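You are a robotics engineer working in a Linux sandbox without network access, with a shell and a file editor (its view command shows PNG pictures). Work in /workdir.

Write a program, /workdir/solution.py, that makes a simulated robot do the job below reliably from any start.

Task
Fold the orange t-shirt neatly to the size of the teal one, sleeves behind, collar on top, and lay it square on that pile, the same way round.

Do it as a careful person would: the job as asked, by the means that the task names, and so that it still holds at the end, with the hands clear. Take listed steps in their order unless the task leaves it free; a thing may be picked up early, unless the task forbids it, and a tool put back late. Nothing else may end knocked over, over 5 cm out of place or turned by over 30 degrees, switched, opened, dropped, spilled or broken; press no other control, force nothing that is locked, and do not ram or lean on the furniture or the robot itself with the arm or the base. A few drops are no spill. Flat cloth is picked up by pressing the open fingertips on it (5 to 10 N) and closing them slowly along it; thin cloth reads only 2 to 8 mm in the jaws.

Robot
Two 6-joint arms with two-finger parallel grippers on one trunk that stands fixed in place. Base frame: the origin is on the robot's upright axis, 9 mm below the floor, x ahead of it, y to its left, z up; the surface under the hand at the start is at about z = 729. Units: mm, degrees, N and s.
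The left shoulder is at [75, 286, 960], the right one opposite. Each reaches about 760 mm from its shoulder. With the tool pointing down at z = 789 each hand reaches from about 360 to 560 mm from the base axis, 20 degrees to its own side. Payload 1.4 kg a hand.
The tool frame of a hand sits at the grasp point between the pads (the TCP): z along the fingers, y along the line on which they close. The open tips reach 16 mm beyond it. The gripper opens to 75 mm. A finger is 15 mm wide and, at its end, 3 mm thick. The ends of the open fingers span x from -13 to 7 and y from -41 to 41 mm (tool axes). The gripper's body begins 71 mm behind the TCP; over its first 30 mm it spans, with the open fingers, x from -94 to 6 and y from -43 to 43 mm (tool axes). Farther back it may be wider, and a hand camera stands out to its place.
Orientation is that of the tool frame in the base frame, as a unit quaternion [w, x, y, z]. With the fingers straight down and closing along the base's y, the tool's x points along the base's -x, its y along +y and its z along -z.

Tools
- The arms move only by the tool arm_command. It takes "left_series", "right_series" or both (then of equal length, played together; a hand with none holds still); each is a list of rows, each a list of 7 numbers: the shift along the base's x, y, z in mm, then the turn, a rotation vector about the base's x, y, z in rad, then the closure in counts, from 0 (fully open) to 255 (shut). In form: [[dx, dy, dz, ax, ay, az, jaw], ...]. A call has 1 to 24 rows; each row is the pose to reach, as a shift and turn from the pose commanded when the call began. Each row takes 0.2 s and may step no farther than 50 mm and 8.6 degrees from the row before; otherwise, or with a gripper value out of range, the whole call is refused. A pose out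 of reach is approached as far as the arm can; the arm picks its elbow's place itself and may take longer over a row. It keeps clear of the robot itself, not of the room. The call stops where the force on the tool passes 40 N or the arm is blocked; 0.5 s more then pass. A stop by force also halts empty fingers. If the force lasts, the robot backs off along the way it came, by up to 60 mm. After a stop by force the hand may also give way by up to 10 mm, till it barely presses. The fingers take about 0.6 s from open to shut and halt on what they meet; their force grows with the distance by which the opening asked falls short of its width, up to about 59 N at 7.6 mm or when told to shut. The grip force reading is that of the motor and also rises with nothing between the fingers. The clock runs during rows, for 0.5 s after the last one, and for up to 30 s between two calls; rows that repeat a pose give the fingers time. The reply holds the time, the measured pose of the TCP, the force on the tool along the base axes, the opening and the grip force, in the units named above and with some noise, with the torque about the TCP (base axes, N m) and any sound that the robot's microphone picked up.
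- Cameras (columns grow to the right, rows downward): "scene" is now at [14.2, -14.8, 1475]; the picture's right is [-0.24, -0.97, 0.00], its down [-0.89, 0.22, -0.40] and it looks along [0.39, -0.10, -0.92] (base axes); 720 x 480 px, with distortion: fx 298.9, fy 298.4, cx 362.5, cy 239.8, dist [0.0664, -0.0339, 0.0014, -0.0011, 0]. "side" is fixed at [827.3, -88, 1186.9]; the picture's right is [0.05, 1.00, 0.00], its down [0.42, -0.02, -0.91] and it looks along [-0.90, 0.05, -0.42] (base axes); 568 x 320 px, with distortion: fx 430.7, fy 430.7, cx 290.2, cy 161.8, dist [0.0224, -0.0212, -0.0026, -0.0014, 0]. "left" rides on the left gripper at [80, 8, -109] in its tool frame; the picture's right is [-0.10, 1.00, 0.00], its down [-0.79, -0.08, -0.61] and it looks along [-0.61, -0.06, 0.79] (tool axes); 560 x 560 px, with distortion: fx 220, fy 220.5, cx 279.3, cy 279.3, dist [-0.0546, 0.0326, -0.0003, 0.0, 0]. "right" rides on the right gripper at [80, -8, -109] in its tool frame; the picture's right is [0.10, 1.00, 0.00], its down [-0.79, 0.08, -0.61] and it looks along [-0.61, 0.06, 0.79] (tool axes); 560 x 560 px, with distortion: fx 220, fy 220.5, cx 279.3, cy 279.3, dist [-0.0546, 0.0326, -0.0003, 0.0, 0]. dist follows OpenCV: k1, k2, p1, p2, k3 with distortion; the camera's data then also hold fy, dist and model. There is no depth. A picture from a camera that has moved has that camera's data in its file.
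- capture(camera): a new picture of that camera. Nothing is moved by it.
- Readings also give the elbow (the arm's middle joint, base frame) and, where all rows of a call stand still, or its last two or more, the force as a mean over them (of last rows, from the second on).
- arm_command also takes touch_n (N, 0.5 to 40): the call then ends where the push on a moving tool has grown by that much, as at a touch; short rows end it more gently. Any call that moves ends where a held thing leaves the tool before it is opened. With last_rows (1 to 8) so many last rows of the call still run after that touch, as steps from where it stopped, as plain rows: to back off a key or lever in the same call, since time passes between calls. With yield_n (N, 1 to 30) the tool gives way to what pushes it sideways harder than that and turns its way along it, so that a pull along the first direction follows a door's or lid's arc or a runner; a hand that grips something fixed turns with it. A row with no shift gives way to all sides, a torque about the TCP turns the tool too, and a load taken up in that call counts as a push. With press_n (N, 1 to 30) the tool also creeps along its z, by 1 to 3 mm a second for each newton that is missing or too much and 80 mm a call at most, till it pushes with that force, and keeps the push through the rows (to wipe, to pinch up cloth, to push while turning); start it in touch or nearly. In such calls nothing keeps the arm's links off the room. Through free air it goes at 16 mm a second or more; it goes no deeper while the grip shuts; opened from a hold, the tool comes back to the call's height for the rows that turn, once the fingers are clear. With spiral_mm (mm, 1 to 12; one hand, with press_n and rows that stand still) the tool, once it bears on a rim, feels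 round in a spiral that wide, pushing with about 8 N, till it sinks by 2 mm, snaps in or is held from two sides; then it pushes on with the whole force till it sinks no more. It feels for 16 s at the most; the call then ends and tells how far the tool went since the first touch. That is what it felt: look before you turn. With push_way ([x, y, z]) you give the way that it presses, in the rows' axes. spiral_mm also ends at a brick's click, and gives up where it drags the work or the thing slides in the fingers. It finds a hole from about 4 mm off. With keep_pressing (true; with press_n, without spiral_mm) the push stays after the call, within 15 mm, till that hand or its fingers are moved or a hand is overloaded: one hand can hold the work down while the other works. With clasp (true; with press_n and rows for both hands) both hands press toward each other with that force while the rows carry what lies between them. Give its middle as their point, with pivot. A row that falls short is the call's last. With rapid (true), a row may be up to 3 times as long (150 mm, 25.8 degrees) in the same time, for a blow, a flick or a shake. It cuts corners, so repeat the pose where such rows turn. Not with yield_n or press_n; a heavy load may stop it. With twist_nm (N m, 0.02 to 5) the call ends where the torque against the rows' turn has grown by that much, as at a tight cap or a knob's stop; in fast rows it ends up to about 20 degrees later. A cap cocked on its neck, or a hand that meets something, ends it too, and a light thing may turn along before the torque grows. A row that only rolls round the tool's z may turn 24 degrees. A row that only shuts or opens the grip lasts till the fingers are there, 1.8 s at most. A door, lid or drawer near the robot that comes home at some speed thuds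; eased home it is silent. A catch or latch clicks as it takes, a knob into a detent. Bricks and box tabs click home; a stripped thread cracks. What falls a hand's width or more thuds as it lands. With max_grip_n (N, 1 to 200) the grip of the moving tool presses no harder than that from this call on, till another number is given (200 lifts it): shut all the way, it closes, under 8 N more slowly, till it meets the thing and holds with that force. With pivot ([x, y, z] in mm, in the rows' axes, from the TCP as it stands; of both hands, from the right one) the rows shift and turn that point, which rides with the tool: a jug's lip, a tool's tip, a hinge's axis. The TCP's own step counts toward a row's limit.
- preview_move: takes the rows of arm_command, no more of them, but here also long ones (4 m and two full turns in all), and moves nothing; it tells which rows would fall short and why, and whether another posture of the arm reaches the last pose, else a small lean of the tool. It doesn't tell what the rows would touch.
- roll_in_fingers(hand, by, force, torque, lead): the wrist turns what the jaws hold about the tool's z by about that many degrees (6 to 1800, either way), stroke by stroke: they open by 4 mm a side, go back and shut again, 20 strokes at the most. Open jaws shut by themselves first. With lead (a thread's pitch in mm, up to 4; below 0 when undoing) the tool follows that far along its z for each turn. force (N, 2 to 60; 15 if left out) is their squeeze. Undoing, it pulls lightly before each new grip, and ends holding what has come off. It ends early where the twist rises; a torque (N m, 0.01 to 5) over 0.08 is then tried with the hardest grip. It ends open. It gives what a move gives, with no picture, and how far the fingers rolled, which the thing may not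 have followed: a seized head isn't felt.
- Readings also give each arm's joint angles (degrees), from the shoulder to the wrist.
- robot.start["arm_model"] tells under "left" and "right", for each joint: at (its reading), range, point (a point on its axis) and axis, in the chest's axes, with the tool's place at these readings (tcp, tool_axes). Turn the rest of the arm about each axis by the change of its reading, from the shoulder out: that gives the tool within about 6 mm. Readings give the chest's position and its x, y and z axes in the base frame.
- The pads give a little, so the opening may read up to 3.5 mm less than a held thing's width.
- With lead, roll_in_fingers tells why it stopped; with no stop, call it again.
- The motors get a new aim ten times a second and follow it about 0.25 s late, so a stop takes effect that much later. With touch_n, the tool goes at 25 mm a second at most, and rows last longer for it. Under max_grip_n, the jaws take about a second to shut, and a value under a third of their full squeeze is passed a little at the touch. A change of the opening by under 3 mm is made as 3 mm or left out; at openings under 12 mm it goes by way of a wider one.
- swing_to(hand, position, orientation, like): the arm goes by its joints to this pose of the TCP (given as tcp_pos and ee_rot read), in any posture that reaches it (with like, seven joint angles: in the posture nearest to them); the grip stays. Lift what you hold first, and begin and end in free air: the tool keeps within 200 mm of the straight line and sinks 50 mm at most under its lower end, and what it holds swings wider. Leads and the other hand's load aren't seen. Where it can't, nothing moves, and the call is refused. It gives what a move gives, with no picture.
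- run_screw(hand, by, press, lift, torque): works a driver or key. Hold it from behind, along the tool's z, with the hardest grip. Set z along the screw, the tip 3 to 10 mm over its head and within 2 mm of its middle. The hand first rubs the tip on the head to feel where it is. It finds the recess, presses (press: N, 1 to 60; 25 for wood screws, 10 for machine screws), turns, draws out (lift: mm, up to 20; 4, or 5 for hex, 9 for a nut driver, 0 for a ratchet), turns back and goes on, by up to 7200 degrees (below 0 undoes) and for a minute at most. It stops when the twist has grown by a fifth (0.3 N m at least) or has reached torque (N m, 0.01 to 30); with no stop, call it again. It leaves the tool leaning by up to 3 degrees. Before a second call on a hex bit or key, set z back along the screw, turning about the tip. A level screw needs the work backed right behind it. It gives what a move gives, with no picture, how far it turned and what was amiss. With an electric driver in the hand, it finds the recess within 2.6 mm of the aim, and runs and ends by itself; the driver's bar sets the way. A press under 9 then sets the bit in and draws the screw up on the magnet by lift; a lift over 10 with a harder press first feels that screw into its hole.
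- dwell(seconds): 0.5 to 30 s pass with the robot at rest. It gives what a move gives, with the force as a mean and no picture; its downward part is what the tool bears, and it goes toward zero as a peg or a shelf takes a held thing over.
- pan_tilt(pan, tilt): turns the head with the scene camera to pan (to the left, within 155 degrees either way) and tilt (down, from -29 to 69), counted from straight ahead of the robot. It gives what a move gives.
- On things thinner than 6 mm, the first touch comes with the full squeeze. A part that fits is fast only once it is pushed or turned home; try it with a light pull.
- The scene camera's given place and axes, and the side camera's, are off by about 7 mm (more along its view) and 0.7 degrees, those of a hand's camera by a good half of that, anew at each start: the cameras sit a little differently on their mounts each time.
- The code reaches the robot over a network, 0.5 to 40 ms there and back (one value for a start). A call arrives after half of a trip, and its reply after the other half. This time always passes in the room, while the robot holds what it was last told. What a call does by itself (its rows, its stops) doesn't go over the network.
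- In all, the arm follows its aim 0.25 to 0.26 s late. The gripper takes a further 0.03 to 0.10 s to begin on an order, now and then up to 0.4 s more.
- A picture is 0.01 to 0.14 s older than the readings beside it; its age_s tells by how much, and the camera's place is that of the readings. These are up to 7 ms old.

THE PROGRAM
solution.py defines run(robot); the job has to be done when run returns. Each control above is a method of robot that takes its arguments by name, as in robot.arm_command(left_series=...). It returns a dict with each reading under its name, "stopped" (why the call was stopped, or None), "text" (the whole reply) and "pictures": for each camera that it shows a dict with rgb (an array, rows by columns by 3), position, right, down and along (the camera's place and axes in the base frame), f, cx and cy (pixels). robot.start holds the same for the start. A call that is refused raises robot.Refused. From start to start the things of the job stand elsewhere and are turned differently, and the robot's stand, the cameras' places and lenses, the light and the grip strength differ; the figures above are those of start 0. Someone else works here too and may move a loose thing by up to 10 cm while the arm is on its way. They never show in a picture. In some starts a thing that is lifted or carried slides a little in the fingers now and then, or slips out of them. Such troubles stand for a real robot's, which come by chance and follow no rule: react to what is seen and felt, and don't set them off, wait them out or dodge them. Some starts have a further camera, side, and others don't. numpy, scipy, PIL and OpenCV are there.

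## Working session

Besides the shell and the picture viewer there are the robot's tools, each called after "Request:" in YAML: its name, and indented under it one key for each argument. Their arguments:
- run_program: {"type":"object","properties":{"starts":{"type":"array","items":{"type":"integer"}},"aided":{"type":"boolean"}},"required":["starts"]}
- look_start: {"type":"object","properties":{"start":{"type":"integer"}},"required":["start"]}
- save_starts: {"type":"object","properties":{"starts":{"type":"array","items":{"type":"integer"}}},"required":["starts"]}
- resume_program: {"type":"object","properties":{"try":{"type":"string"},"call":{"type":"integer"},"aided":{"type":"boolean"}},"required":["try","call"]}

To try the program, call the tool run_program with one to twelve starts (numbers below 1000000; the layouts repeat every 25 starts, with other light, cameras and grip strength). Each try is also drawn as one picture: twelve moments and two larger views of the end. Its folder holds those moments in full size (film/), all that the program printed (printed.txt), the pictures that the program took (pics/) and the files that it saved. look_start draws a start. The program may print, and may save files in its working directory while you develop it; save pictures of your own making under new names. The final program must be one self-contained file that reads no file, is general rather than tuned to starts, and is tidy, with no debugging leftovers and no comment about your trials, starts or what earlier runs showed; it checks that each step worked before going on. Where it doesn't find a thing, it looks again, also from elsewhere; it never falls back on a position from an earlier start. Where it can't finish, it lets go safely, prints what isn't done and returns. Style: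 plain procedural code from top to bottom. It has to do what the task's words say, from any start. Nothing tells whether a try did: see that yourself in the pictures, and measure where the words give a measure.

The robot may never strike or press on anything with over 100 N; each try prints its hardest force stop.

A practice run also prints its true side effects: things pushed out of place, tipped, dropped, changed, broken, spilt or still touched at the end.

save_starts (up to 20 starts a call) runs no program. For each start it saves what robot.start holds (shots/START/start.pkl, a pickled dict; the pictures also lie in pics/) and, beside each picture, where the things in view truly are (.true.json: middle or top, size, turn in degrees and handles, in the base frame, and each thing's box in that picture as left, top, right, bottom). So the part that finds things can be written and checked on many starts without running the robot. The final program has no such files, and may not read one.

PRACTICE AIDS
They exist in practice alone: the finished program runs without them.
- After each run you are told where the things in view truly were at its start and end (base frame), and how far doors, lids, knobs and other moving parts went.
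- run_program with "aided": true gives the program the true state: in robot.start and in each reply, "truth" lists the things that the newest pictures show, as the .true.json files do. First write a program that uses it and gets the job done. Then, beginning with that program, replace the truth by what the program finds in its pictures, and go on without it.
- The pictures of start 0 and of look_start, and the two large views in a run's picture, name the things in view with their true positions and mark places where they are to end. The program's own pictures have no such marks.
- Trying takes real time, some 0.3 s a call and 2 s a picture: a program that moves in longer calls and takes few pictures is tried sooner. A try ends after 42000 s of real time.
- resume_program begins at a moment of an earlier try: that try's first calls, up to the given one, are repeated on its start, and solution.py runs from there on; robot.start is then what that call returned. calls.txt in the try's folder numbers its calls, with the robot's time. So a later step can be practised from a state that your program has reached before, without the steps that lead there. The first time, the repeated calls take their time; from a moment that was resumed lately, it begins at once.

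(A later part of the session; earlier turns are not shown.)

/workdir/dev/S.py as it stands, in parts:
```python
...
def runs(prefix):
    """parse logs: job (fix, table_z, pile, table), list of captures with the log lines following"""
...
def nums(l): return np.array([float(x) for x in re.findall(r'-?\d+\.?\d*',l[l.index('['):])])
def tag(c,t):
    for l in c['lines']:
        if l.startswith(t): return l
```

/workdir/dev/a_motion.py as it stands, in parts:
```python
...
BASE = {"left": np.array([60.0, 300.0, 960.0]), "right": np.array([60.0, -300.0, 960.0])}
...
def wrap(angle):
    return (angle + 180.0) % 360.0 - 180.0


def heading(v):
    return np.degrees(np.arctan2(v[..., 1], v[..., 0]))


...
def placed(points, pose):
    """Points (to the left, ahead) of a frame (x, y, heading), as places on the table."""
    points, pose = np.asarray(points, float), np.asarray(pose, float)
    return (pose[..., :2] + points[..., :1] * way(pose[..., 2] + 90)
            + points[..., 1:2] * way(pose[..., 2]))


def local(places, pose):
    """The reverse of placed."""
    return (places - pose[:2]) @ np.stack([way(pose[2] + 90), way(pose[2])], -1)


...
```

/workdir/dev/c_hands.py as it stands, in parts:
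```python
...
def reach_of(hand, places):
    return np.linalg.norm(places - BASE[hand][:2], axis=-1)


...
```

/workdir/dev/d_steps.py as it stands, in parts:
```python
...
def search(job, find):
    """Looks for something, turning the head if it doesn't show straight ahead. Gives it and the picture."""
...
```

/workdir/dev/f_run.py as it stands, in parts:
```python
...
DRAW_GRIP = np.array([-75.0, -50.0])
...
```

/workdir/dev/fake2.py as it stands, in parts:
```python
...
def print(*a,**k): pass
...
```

View /workdir/tmp/m.png

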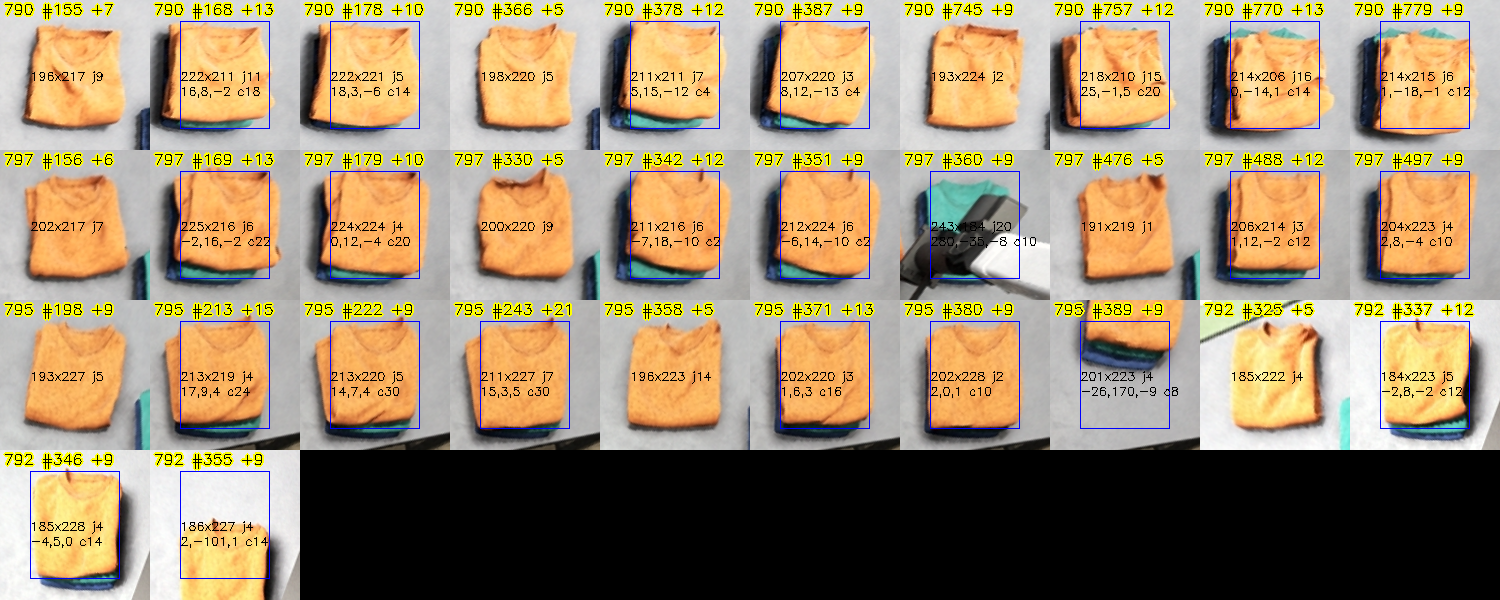

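```bash
cd /workdir/dev; cat x_res.py x_snap.py dbg.py; grep -h TRUTH ../runs/082_start741/log.txt | head -2; n=$(grep -n "PLAN packet" ../runs/082_start741/log.txt | tail -1 | cut -d: -f1); sed -n "$((n-1)),$((n+32))p" ../runs/082_start741/log.txt | cut -c1-230
```

```text
def resume(robot):
    job = {"robot": robot, "reply": robot.start, "adrift": set(HANDS), "head": (0,60), "keepers": [], "misses": 0, "plans": None, "down": None}
    job.update({k:np.array(v) if isinstance(v,list) else v for k,v in SAVED.items()})
    job["aim"] = {hand: (*measured(job, hand), 0 if robot.start[hand+'_grip_width']<15 else 32) for hand in HANDS}
    print('None', job["table_z"], job["pile"], job["table"], job["camera_fix"])
    return job

def snap(job,*cams):
    for c in cams:
        try: job['robot'].capture(camera=c)
        except job['robot'].Refused: pass

def closeup(job,pose,name,hand='right',height=PILE_HEIGHT+15):
    target=above(job,pose[:2],height); best=[]
    for up,off in itertools.product((290,250,220),(0,40,80)):
        eye=target+up*UP+at(off*unit(np.array([430,BASE[hand][1]])-pose[:2]),0)
        pos=eye-GRIP_ROTS@np.array([80,SIDE[hand]*8,-109.])
        c=strain(job,hand,pos+GRIP_ROTS@TIP,GRIP_ROTS)+abs(GRIP_LEANS+25)+abs(250-up)/6+off/3+.1*abs(wrap(GRIP_YAWS-heading(pose[:2]-BASE[hand][:2])))+5*over(GRIP_LEANS,-5)
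        best.append((c.min(),pos[c.argmin()],GRIP_ROTS[c.argmin()]))
    best=cheapest(best)
    travel(job,{hand:(best[1],best[2],75)}); snap(job,hand); print('CLOSE',name,pose,height); park(job)
    print('TRUTH',{k:{a:b for a,b in t.items() if a not in('name','box')} for k,t in job['robot'].truth.items() if 'shirt' in k})

def seq(job,*n,cams=('scene',)):
    for c in cams: snap(job,c); print('SEQ',*n)


LAST_RETRY, PATIENCE = 100.0, 300.0
_th=take_hold
def take_hold(job,hands,pressed):
    if isinstance(hands,list):
        h=hands[0]; snap(job,h); p,R=measured(job,h); print('SNAP draw_onto_pile pressed',h,np.r_[tip_of((p,R))-tip_of(job['aim'][h]),tip_of((p,R))])
    r=_th(job,hands,pressed)
    if isinstance(hands,list): print('<< pinch %s %s yaw%.0f lean%.0f'%(h[0],p[:2].round(),heading(R[:,1])-90,np.degrees(np.arcsin(-R[2,0]))),r)
    return r

import time as _time
class _Spy:
    def __init__(s,r): s.r=r; s.start=r.start; s.Refused=r.Refused; s.truth={t['name']:t for t in r.start.get('truth') or []}; s.n=0
    def __getattr__(s,name):
        def call(**k):
            t=_time.time(); s.n+=1; r=getattr(s.r,name)(**k)
            for x in r.get('truth') or []:
                o=s.truth.get(x['name']); s.truth[x['name']]=x
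                if o and 'folded' in x['name'] and np.linalg.norm(np.subtract(o['centre'],x['centre']))>3: print('PILE MOVED',x['name'],o['centre'],x['centre'],o['yaw'],x['yaw'])
            if name=='capture':
                o=s.truth.get('orange t-shirt'); print('#%d capture'%s.n,k['camera'],(o['own_corners'],o['neck'],o['lies_open'],o['top_z']) if o else '')
            elif 'left_tcp_pos' in r:
                hs=[h for h in HANDS if h+'_series' in k or k.get('hand')==h]
                extra=[l[:230] for l in r['text'].split('\n') if not l.startswith(('left_','right_','chest','head','clock','left joints','right joints','stops so far'))]
                print('#%d t%.1f %s n%d'%(s.n,r['clock'],name[:5],len(k.get(hs[0]+'_series',[])) if hs else 0),*['| %s %s F%s w%.1f'%(h[0],np.round(r[h+'_tcp_pos']).astype(int),np.round(r[h+'_wrist_force']).astype(int),r[h+'_grip_width']) for h in hs],*(['!!']+extra if extra else []))
            return r
        return call
def _wrap(name,show):
    f=globals()[name]
    def g(*a,**k):
        if show is None: print('>>',name)
        r=f(*a,**k)
        if show: print('<<',name,show(a,r))
        return r
    globals()[name]=g
for _n in ['take_off_pile','draw_nearer','set_down','lay_open','lay_side','fold_first_side','fold_second_side','fold_in_half','slide','draw_onto_pile','pat_down','push_home','make_room']:
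    if _n in globals(): _wrap(_n,None)
_wrap('pinch',lambda a,r:' '.join(['%s %s yaw%.0f lean%.0f'%(h[0],p.round(),heading(R[:,1])-90,np.degrees(np.arcsin(-R[2,0]))) for h,(p,R) in a[1].items()]+[str(r)]))
_wrap('lift_taut',lambda a,r:r and round(r))
_wrap('lower_grips',lambda a,r:'HEM' if r[1] else 'low%d'%len(r[0]) if r[0] else 'None'); _wrap('corner_grips',lambda a,r:bool(r)); _wrap('fold_and_stack',lambda a,r:r)
_wrap('survey',lambda a,r:'\nSURVEY %s %s %s %s'%tuple(a[0][k] for k in('table_z','pile','table','camera_fix')))
_wrap('lay_collar',lambda a,r:r)
_wrap('lies_neatly',lambda a,r:(a[0].get('_cu')!=a[0]['_att'] and closeup(a[0],a[0]['pile'],'T','left' if a[0]['pile'][1]>0 else 'right'),a[0].update(_cu=a[0]['_att']),r)[2])
_wrap('square_up',lambda a,r:a[0].update(_att=a[0]['reply']['clock']))
_run=run
def run(robot):
    import sys, traceback
    np.set_printoptions(precision=2,suppress=True,linewidth=200)
    out=sys.stdout; sys.stdout=open('log.txt','w',buffering=1)
    try: _run(_Spy(robot))
    except Exception:
        traceback.print_exc(file=sys.stdout); print(traceback.format_exc()[-200:],file=out)
    finally: sys.stdout.close(); sys.stdout=out
TRUTH {'orange t-shirt': {'centre': [503.0, -100.0, 766.0], 'corners': [[633.0, -148.0, 778.0], [554.0, 44.0, 760.0], [377.0, -47.0, 766.0], [453.0, -222.0, 762.0]], 'top_z': 788.0, 'own_corners': [[569.0, -8.0, 765.0], [610.0, -84.0, 766.0], [484.0, -88.0, 760.0], [539.0, -132.0, 774.0]], 'lies_open': 0.29, 'neck': [606.0, -68.0, 765.0]}, 'folded teal t-shirt': {'centre': [503.0, -97.0, 745.0], 'size': [189.0, 229.0, 21.0], 'yaw': -65.0, 'tilt': 0, 'foot_top_z': [735.0, 755.0]}, 'folded blue t-shirt': {'centre': [500.0, -95.0, 724.0], 'size': [189.0, 229.0, 21.0], 'yaw': -68.0, 'tilt': 0, 'foot_top_z': [711.0, 736.0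]}}
#150 capture scene ([[605.0, 253.0, 724.0], [647.0, 182.0, 725.0], [517.0, 170.0, 719.0], [578.0, 138.0, 734.0]], [643.0, 207.0, 721.0], 0.28, 749.0)
PLAN packet 200 225 3 [546.33 176.19 385.39] [0.97 0.02 0.11] right 1
>> draw_onto_pile
#151 t325.5 arm_c n12 | r [512  86 864] F[-11  -8  -1] w56.1
#152 t326.7 arm_c n3 | r [524  82 756] F[-3 -2  1] w56.1
#153 t328.2 arm_c n5 | r [522  81 741] F[ 0  0 13] w55.8
#154 capture right ([[605.0, 253.0, 724.0], [646.0, 182.0, 725.0], [517.0, 170.0, 719.0], [578.0, 137.0, 734.0]], [643.0, 207.0, 721.0], 0.28, 749.0)
PLAN edge None
#155 capture right ([[605.0, 253.0, 724.0], [646.0, 182.0, 725.0], [517.0, 170.0, 719.0], [578.0, 137.0, 734.0]], [643.0, 207.0, 721.0], 0.28, 749.0)
SNAP draw_onto_pile pressed right [ 16.74  19.96  50.35 530.72  84.7  731.83]
#156 t333.7 arm_c n1 | r [530  88 740] F[-5 -3  8] w6.8
<< pinch r [522.  81.] yaw11 lean33 True
PLAN bow 6.2 [-16.44  24.27] [8.24 9.45]
#157 t339.9 arm_c n24 | r [530 -12 834] F[ 4  3 -2] w6.5
#158 t345.2 arm_c n24 | r [ 486 -173  799] F[2 1 1] w6.5
#159 t345.9 arm_c n1 | r [ 486 -177  795] F[1 2 2] w6.5
#160 t346.9 arm_c n2 | r [ 488 -178  786] F[-1  1  3] w6.5
#161 t348.3 arm_c n1 | r [ 488 -178  786] F[0 0 2] w49.6
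#162 t349.7 arm_c n4 | r [ 464 -186  888] F[-1  1 -2] w49.6
#163 t351.6 arm_c n7 | l [186 540 998] F[1 2 0] w75.0 | r [ 184 -536  991] F[ 1  0 -3] w49.6
#164 capture scene ([[569.0, -8.0, 765.0], [610.0, -84.0, 766.0], [484.0, -88.0, 760.0], [543.0, -131.0, 774.0]], [608.0, -66.0, 765.0], 0.29, 791.0)
PLAN top 219 221 5 [501.31 -93.87  25.28] [ 0.1  11.27 -1.6 ]
>> pat_down
#165 t354.3 arm_c n9 | r [ 452 -169  866] F[-4 -1  0] w74.4
#166 t360.9 arm_c n24 | r [ 426 -112  787] F[-2  0  2] w74.7
#167 t366.2 arm_c n24 | r [393 -94 783] F[-1 -2 -2] w74.7
#168 t371.6 arm_c n24 | r [ 436 -172  813] F[-1  0  3] w74.4
#169 t373.7 arm_c n8 | r [ 432 -175  820] F[ 0  0 -2] w74.4
#170 t374.4 arm_c n1 | r [ 432 -175  820] F[ 0  0 -2] w74.4
#171 t375.8 arm_c n4 | r [ 434 -175  889] F[ 0  0 -2] w74.4
#172 t377.9 arm_c n8 | l [186 540 999] F[1 2 1] w75.0 | r [ 184 -539  996] F[ 2 -2  1] w74.4
<< square_up None
#173 capture scene ([[569.0, -8.0, 765.0], [610.0, -84.0, 766.0], [484.0, -88.0, 760.0], [539.0, -132.0, 774.0]], [606.0, -68.0, 765.0], 0.29, 788.0)
PLAN top 217 229 3 [501.31 -93.87  25.28] [ 0.49  6.05 -2.75]
```

```bash
cd /workdir/dev; cat > t64.py <<'EOF'
exec(open('S.py').read())
rows=[]
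for pre in ('07','08'):
  for j in runs(pre):
    L=open(j['dir']+'/log.txt').read().split('\n'); r=int(os.path.basename(j['dir'])[:3])
    if r<74: continue
    tr=pk=None; st=0
    for l in L:
        if re.match(r'#\d+ capture scene \(',l): tr=eval(l.split(' ',3)[3])
        elif l.startswith('PLAN packet') and l.count('[')==2:
            w=l.split(); pk=dict(size=np.array(w[2:4],float),pose=nums(l)[:3],miss=nums(l)[3:6],hand=w[-2],side=int(w[-1]),t0=tr,ws=[],edge=None); st=1
        elif st and l.startswith('PLAN edge'): pk['edge']=l.split()[-1]
        elif st and re.match(r'#\d+ t',l):
            m=re.findall(r'F\[([^\]]*)\] w([\d.]+)',l)
            if len(m)==1 and float(m[0][1])<20: pk['ws'].append(float(m[0][1]))
            elif len(m)==1 and not pk['ws']: pk['F']=int(m[0][0].split()[-1])
        elif st and l.startswith('<< pinch'): pk['yl']=[int(x) for x in re.search(r'yaw(-?\d+) lean(-?\d+)',l).groups()]
        elif st and l.startswith('PLAN top') and pk['t0'] and 'yl' in pk:
            st=0; w=l.split(); size=np.array(w[2:4],float); v=nums(l); pile=v[:3]; top=np.r_[placed(v[3:5],pile),pile[2]+v[5]]
            f=lambda t,p:local(np.array(t[0]+[t[1]])[:,:2],p)
            a,b=f(pk['t0'],pk['pose']),f(tr,top); sh=lambda x:x[4]-x[:2].mean(0)
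            g=placed(DRAW_GRIP*[pk['side'],1],pk['pose']); rad=heading(g-BASE[pk['hand']][:2])
            par=lambda p:-local(np.array([14.,0]),p)[0]/720
            print(r,j['n'],'%2d'%(j['n']%25),pk['hand'][0],'%2d'%pk['side'],'w %d->%d (%+3d)'%(pk['size'][0],size[0],size[0]-pk['size'][0]),'shear',(sh(b)-sh(a)).round(),'sh0 %+3d'%sh(a)[0],'neck %+3d->%+3d'%(a[4,0],b[4,0]),'turn %+3d'%v[5],'rel %+4d'%wrap(pk['pose'][2]-rad),'reach %d'%reach_of(pk['hand'],g),'lean',pk['yl'][1],'par %.2f %.2f'%(par(pk['pose']),par(pile)),'grip',pk['ws'][:1],pk['ws'][-1:],'F',pk.get('F'),'edge',pk['edge'])
EOF
python3 t64.py | sort -k3,3n
```

```text
78 500  0 r  1 w 180->186 ( +6) shear [-9. -1.] sh0  +1 neck  +0-> -3 turn  +0 rel   +1 reach 426 lean 0 par -0.33 -0.66 grip [5.8] [5.5] F 10 edge None
77 476  1 r  1 w 190->189 ( -1) shear [ 1. 10.] sh0  +6 neck  +1-> -1 turn  -4 rel  -43 reach 460 lean 0 par 0.23 -0.14 grip [8.7] [8.7] F 9 edge None
75 427  2 r  1 w 194->187 ( -7) shear [-4. -1.] sh0  +2 neck  -9->-11 turn  +0 rel  -59 reach 497 lean 0 par 0.43 0.12 grip [8.2] [8.1] F 9 edge None
77 477  2 r  1 w 182->186 ( +4) shear [-4. -3.] sh0  -8 neck -17->-15 turn  +3 rel  -56 reach 499 lean 0 par 0.41 0.13 grip [6.5] [6.3] F 12 edge None
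78 503  3 r  1 w 185->194 ( +9) shear [-5. -0.] sh0 +30 neck  +7-> +1 turn  -2 rel  +11 reach 391 lean 0 par -0.41 -0.73 grip [6.2] [6.0] F 10 edge None
81 703  3 r  1 w 191->205 (+14) shear [-0.  3.] sh0  -7 neck -11->-15 turn  +0 rel  +16 reach 390 lean 0 par -0.45 -0.74 grip [7.5] [6.9] F 9 edge None
75 429  4 r  1 w 178->190 (+12) shear [-7. -3.] sh0 -11 neck -19->-26 turn  +9 rel   -3 reach 582 lean 24 par -0.24 -0.48 grip [8.0] [7.7] F 8 edge None
75 429  4 r  1 w 189->191 ( +2) shear [-0.  4.] sh0  -6 neck -21->-29 turn +12 rel   -1 reach 587 lean 25 par -0.27 -0.41 grip [8.3] [8.0] F 9 edge None
76 454  4 r  1 w 196->197 ( +1) shear [-4.  1.] sh0 -19 neck -16->-25 turn +11 rel   -2 reach 588 lean 24 par -0.25 -0.44 grip [7.4] [7.4] F 6 edge None
76 455  5 r  1 w 183->193 (+10) shear [-6. -4.] sh0 +36 neck +36->+29 turn  +0 rel   +3 reach 468 lean 0 par -0.35 -0.60 grip [6.8] [6.6] F 7 edge None
81 705  5 r  1 w 179->190 (+11) shear [-2. -4.] sh0 +14 neck  +4-> +0 turn  +4 rel   -1 reach 474 lean 0 par -0.30 -0.59 grip [7.6] [7.2] F 9 edge None
77 481  6 r  1 w 195->199 ( +4) shear [-5. -4.] sh0 -25 neck -19->-26 turn  +9 rel  -43 reach 489 lean 0 par 0.23 -0.01 grip [8.5] [8.3] F 11 edge None
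76 457  7 r  1 w 193->210 (+17) shear [-1. -3.] sh0 -23 neck -25->-20 turn  +2 rel   +6 reach 425 lean 0 par -0.36 -0.65 grip [6.1] [5.9] F 9 edge None
81 707  7 r  1 w 193->206 (+13) shear [ 1. -4.] sh0 -27 neck -17->-16 turn  +0 rel   +1 reach 415 lean 0 par -0.32 -0.65 grip [7.4] [6.2] F 11 edge None
82 707  7 r  1 w 204->225 (+21) shear [-10. -11.] sh0 -31 neck -23->-37 turn  +5 rel   +9 reach 427 lean 1 par -0.39 -0.65 grip [7.0] [6.5] F 11 edge 6.0
77 483  8 r  1 w 176->192 (+16) shear [-13.  -1.] sh0  +4 neck  +1-> -7 turn  -1 rel  -22 reach 427 lean -5 par 0.02 -0.32 grip [7.0] [6.9] F 9 edge None
81 708  8 r  1 w 184->196 (+12) shear [-3. -3.] sh0  +8 neck  -5-> -9 turn  -2 rel   +4 reach 506 lean 5 par -0.37 -0.68 grip [6.0] [6.0] F 10 edge None
75 434  9 r  1 w 194->201 ( +7) shear [ -4. -12.] sh0 -27 neck -26->-33 turn  +6 rel  -58 reach 459 lean 0 par 0.42 0.16 grip [8.4] [8.4] F 11 edge None
75 434  9 r  1 w 204->209 ( +5) shear [-8. -6.] sh0 +23 neck  -2-> -4 turn  -5 rel  -59 reach 473 lean 0 par 0.44 0.11 grip [8.4] [8.0] F 8 edge None
77 484  9 r  1 w 190->194 ( +4) shear [-4. 11.] sh0  -2 neck  -7-> -8 turn  -1 rel  -62 reach 473 lean 0 par 0.48 0.13 grip [7.3] [7.3] F 11 edge None
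82 734  9 r  1 w 200->197 ( -3) shear [-2. -1.] sh0  -5 neck -16->-14 turn  -1 rel  -52 reach 485 lean 0 par 0.39 0.10 grip [7.3] [7.0] F 11 edge 13.0
75 435 10 r  1 w 184->189 ( +5) shear [-9.  7.] sh0  +0 neck  +4-> +0 turn +10 rel  -34 reach 489 lean 0 par 0.28 0.02 grip [6.0] [5.9] F 11 edge None
78 510 10 r  1 w 184->180 ( -4) shear [ 3. -5.] sh0  +3 neck  +8-> +5 turn  +0 rel  -37 reach 494 lean 0 par 0.34 0.01 grip [7.6] [7.4] F 10 edge None
81 735 10 r  1 w 189->196 ( +7) shear [-1. -3.] sh0 -17 neck -10->-15 turn  -1 rel  -17 reach 569 lean 21 par -0.07 -0.30 grip [5.7] [5.7] F 11 edge None
82 760 10 r  1 w 196->197 ( +1) shear [-6. -6.] sh0 -36 neck -11->-14 turn  +1 rel  -54 reach 557 lean -13 par 0.59 0.37 grip [7.3] [7.0] F 8 edge 1.0
78 511 11 r  1 w 191->186 ( -5) shear [-2. -7.] sh0 +15 neck  +9-> +5 turn  -3 rel  -31 reach 403 lean -1 par 0.01 -0.37 grip [6.1] [6.1] F 11 edge None
81 711 11 r  1 w 186->210 (+24) shear [-7. -4.] sh0  +8 neck  +2-> +0 turn  -4 rel  +11 reach 495 lean 5 par -0.44 -0.77 grip [7.0] [6.8] F 10 edge None
82 736 11 r  1 w 194->205 (+11) shear [ 0. -1.] sh0  +3 neck  -8-> -9 turn  +0 rel   -4 reach 389 lean 1 par -0.26 -0.57 grip [7.0] [7.0] F 9 edge 27.0
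75 437 12 l  1 w 186->188 ( +2) shear [-7. 12.] sh0 -11 neck -14->-16 turn  +0 rel   +7 reach 651 lean 39 par 0.41 0.13 grip [5.5] [5.5] F 11 edge None
77 487 12 l  1 w 187->189 ( +2) shear [-3. -2.] sh0  -9 neck -14->-15 turn  +5 rel  +11 reach 652 lean 39 par 0.35 0.11 grip [5.8] [5.5] F 8 edge None
81 712 12 l  1 w 190->186 ( -4) shear [-5. -5.] sh0  +3 neck  -4-> -7 turn  -3 rel   +4 reach 647 lean 40 par 0.44 0.14 grip [6.2] [6.2] F 11 edge None
75 438 13 r  1 w 187->180 ( -7) shear [-4. -5.] sh0 +13 neck +11-> +5 turn  +3 rel  -22 reach 397 lean -10 par -0.08 -0.36 grip [6.5] [6.5] F 12 edge None
77 488 13 r  1 w 164->165 ( +1) shear [-7. -4.] sh0 -21 neck +12-> +4 turn  -1 rel  -25 reach 390 lean -5 par -0.05 -0.38 grip [8.4] [8.0] F 12 edge None
78 513 13 r  1 w 177->176 ( -1) shear [-6. -3.] sh0 +16 neck +17-> +7 turn  +5 rel  -26 reach 381 lean -10 par -0.05 -0.36 grip [6.8] [6.8] F 11 edge None
82 713 13 r  1 w 190->198 ( +8) shear [ 2. -1.] sh0 -15 neck -35->-36 turn  +2 rel  -25 reach 410 lean 1 par -0.03 -0.38 grip [6.2] [6.2] F 12 edge 26.0
82 738 13 r  1 w 181->185 ( +4) shear [-0.  4.] sh0  -7 neck -25->-27 turn  +0 rel  -24 reach 418 lean 1 par -0.04 -0.37 grip [6.3] [6.3] F 11 edge 28.0
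76 464 14 r  1 w 184->195 (+11) shear [-8. -3.] sh0  +7 neck  +5-> +8 turn  +0 rel  +36 reach 425 lean 14 par -0.66 -1.00 grip [6.3] [5.2] F 14 edge None
76 465 15 r  1 w 180->202 (+22) shear [-8.  3.] sh0 +17 neck  +7-> -8 turn  +0 rel  +47 reach 482 lean 26 par -0.78 -1.08 grip [6.6] [6.5] F 6 edge None
75 441 16 r  1 w 180->197 (+17) shear [-5. 32.] sh0  -3 neck -14->-18 turn +10 rel  -16 reach 666 lean 46 par -0.05 -0.36 grip [6.7] [6.5] F 11 edge None
75 441 16 r  1 w 194->211 (+17) shear [-7. -2.] sh0  -1 neck -11->-13 turn  +8 rel   -7 reach 647 lean 39 par -0.16 -0.43 grip [6.2] [6.1] F 12 edge None
76 466 16 r  1 w 181->189 ( +8) shear [-3. -1.] sh0 -15 neck -22->-20 turn  +5 rel  -12 reach 656 lean 42 par -0.10 -0.38 grip [6.1] [5.5] F 12 edge None
77 491 16 r  1 w 188->192 ( +4) shear [-5.  9.] sh0  -1 neck -13->-11 turn  +0 rel  -13 reach 656 lean 42 par -0.09 -0.39 grip [8.4] [8.2] F 13 edge None
82 741 16 r  1 w 200->219 (+19) shear [-9. -2.] sh0 -16 neck -13->-17 turn  -1 rel  -13 reach 611 lean 33 par -0.10 -0.41 grip [6.8] [6.5] F 13 edge None
75 442 17 r  1 w 190->190 ( +0) shear [-8. -6.] sh0  -2 neck -12->-13 turn  +1 rel  -73 reach 459 lean 0 par 0.68 0.34 grip [7.2] [7.0] F 12 edge None
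77 492 17 r  1 w 189->188 ( -1) shear [-11.  -1.] sh0 -16 neck -15->-24 turn  +4 rel  -61 reach 482 lean 0 par 0.59 0.30 grip [8.2] [7.8] F 11 edge None
76 468 18 r  1 w 182->180 ( -2) shear [-2. -2.] sh0  -4 neck -13->-10 turn  -5 rel  -39 reach 575 lean 26 par 0.29 -0.05 grip [5.5] [5.4] F 10 edge None
81 718 18 r  1 w 182->177 ( -5) shear [-7. 45.] sh0 +10 neck  -3-> -8 turn  -6 rel  -40 reach 577 lean 28 par 0.31 -0.06 grip [6.6] [6.6] F 12 edge None
78 569 19 l  1 w 185->195 (+10) shear [-8. -6.] sh0 -20 neck -15->-22 turn +15 rel  +41 reach 507 lean 26 par -0.05 -0.33 grip [7.0] [6.6] F 14 edge None
78 594 19 l  1 w 194->209 (+15) shear [-7.  0.] sh0 -22 neck -20->-25 turn +13 rel  +43 reach 521 lean 29 par -0.12 -0.41 grip [5.6] [5.4] F 14 edge None
78 619 19 r  1 w 189->183 ( -6) shear [0. 1.] sh0  +3 neck  +3-> +4 turn  +0 rel  -46 reach 455 lean 0 par 0.39 0.03 grip [7.0] [6.7] F 12 edge None
81 744 19 l  1 w 195->197 ( +2) shear [-13.  20.] sh0 +10 neck  -4->-13 turn  +0 rel  +53 reach 500 lean 28 par -0.24 -0.49 grip [6.4] [6.2] F 8 edge None
75 445 20 r  1 w 192->205 (+13) shear [-2.  0.] sh0  -7 neck -13->-15 turn +15 rel   -6 reach 619 lean 32 par -0.16 -0.46 grip [5.6] [5.6] F 12 edge None
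75 445 20 r  1 w 193->205 (+12) shear [-11.  30.] sh0 -11 neck -12->-22 turn +11 rel  -19 reach 623 lean 35 par -0.01 -0.39 grip [6.2] [6.2] F 15 edge None
76 470 20 r  1 w 197->207 (+10) shear [-5.  1.] sh0 -19 neck -14->-18 turn +10 rel   -7 reach 628 lean 34 par -0.15 -0.42 grip [6.7] [6.7] F 14 edge None
77 495 20 r  1 w 198->206 ( +8) shear [-3. -5.] sh0 -19 neck -15->-15 turn  +0 rel   -4 reach 635 lean 35 par -0.18 -0.43 grip [7.0] [6.8] F 12 edge None
75 446 21 r  1 w 181->183 ( +2) shear [-1.  8.] sh0  -2 neck -15->-12 turn  +3 rel  -30 reach 578 lean 25 par 0.10 -0.22 grip [6.3] [6.0] F 11 edge None
76 471 21 r  1 w 183->187 ( +4) shear [ 4. 73.] sh0 -11 neck -16->-12 turn  +3 rel  -32 reach 574 lean 25 par 0.12 -0.19 grip [6.5] [6.1] F 13 edge None
78 521 21 r  1 w 177->175 ( -2) shear [-0. -1.] sh0  -6 neck -17->-16 turn  +0 rel  -29 reach 580 lean 26 par 0.08 -0.24 grip [7.2] [6.8] F 16 edge None
82 746 21 r  1 w 191->202 (+11) shear [-29. -19.] sh0  +3 neck -18->-27 turn  +9 rel  -25 reach 577 lean 29 par 0.03 -0.21 grip [3.1] [3.1] F 15 edge None
76 472 22 r  1 w 180->196 (+16) shear [-6.  7.] sh0 -17 neck  +7-> +3 turn  +7 rel  +25 reach 466 lean 0 par -0.56 -0.82 grip [5.7] [5.7] F 8 edge None
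75 449 24 r  1 w 182->186 ( +4) shear [-4. -2.] sh0 +11 neck  +7-> +6 turn  +6 rel  -28 reach 453 lean 0 par 0.09 -0.25 grip [7.3] [7.0] F 9 edge None
77 499 24 r  1 w 196->192 ( -4) shear [-4. -2.] sh0  +5 neck +14-> +8 turn  -1 rel  -30 reach 457 lean 0 par 0.12 -0.25 grip [6.5] [6.1] F 10 edge None
78 524 24 r  1 w 180->181 ( +1) shear [-1. -1.] sh0  +0 neck  -1-> +0 turn  +0 rel  -25 reach 456 lean 0 par 0.06 -0.28 grip [6.7] [6.5] F 10 edge None
82 749 24 r  1 w 191->198 ( +7) shear [-19.  -5.] sh0 +20 neck  -7->-17 turn  -8 rel  -30 reach 440 lean 0 par 0.11 -0.28 grip [7.2] [7.2] F 10 edge 28.0
```

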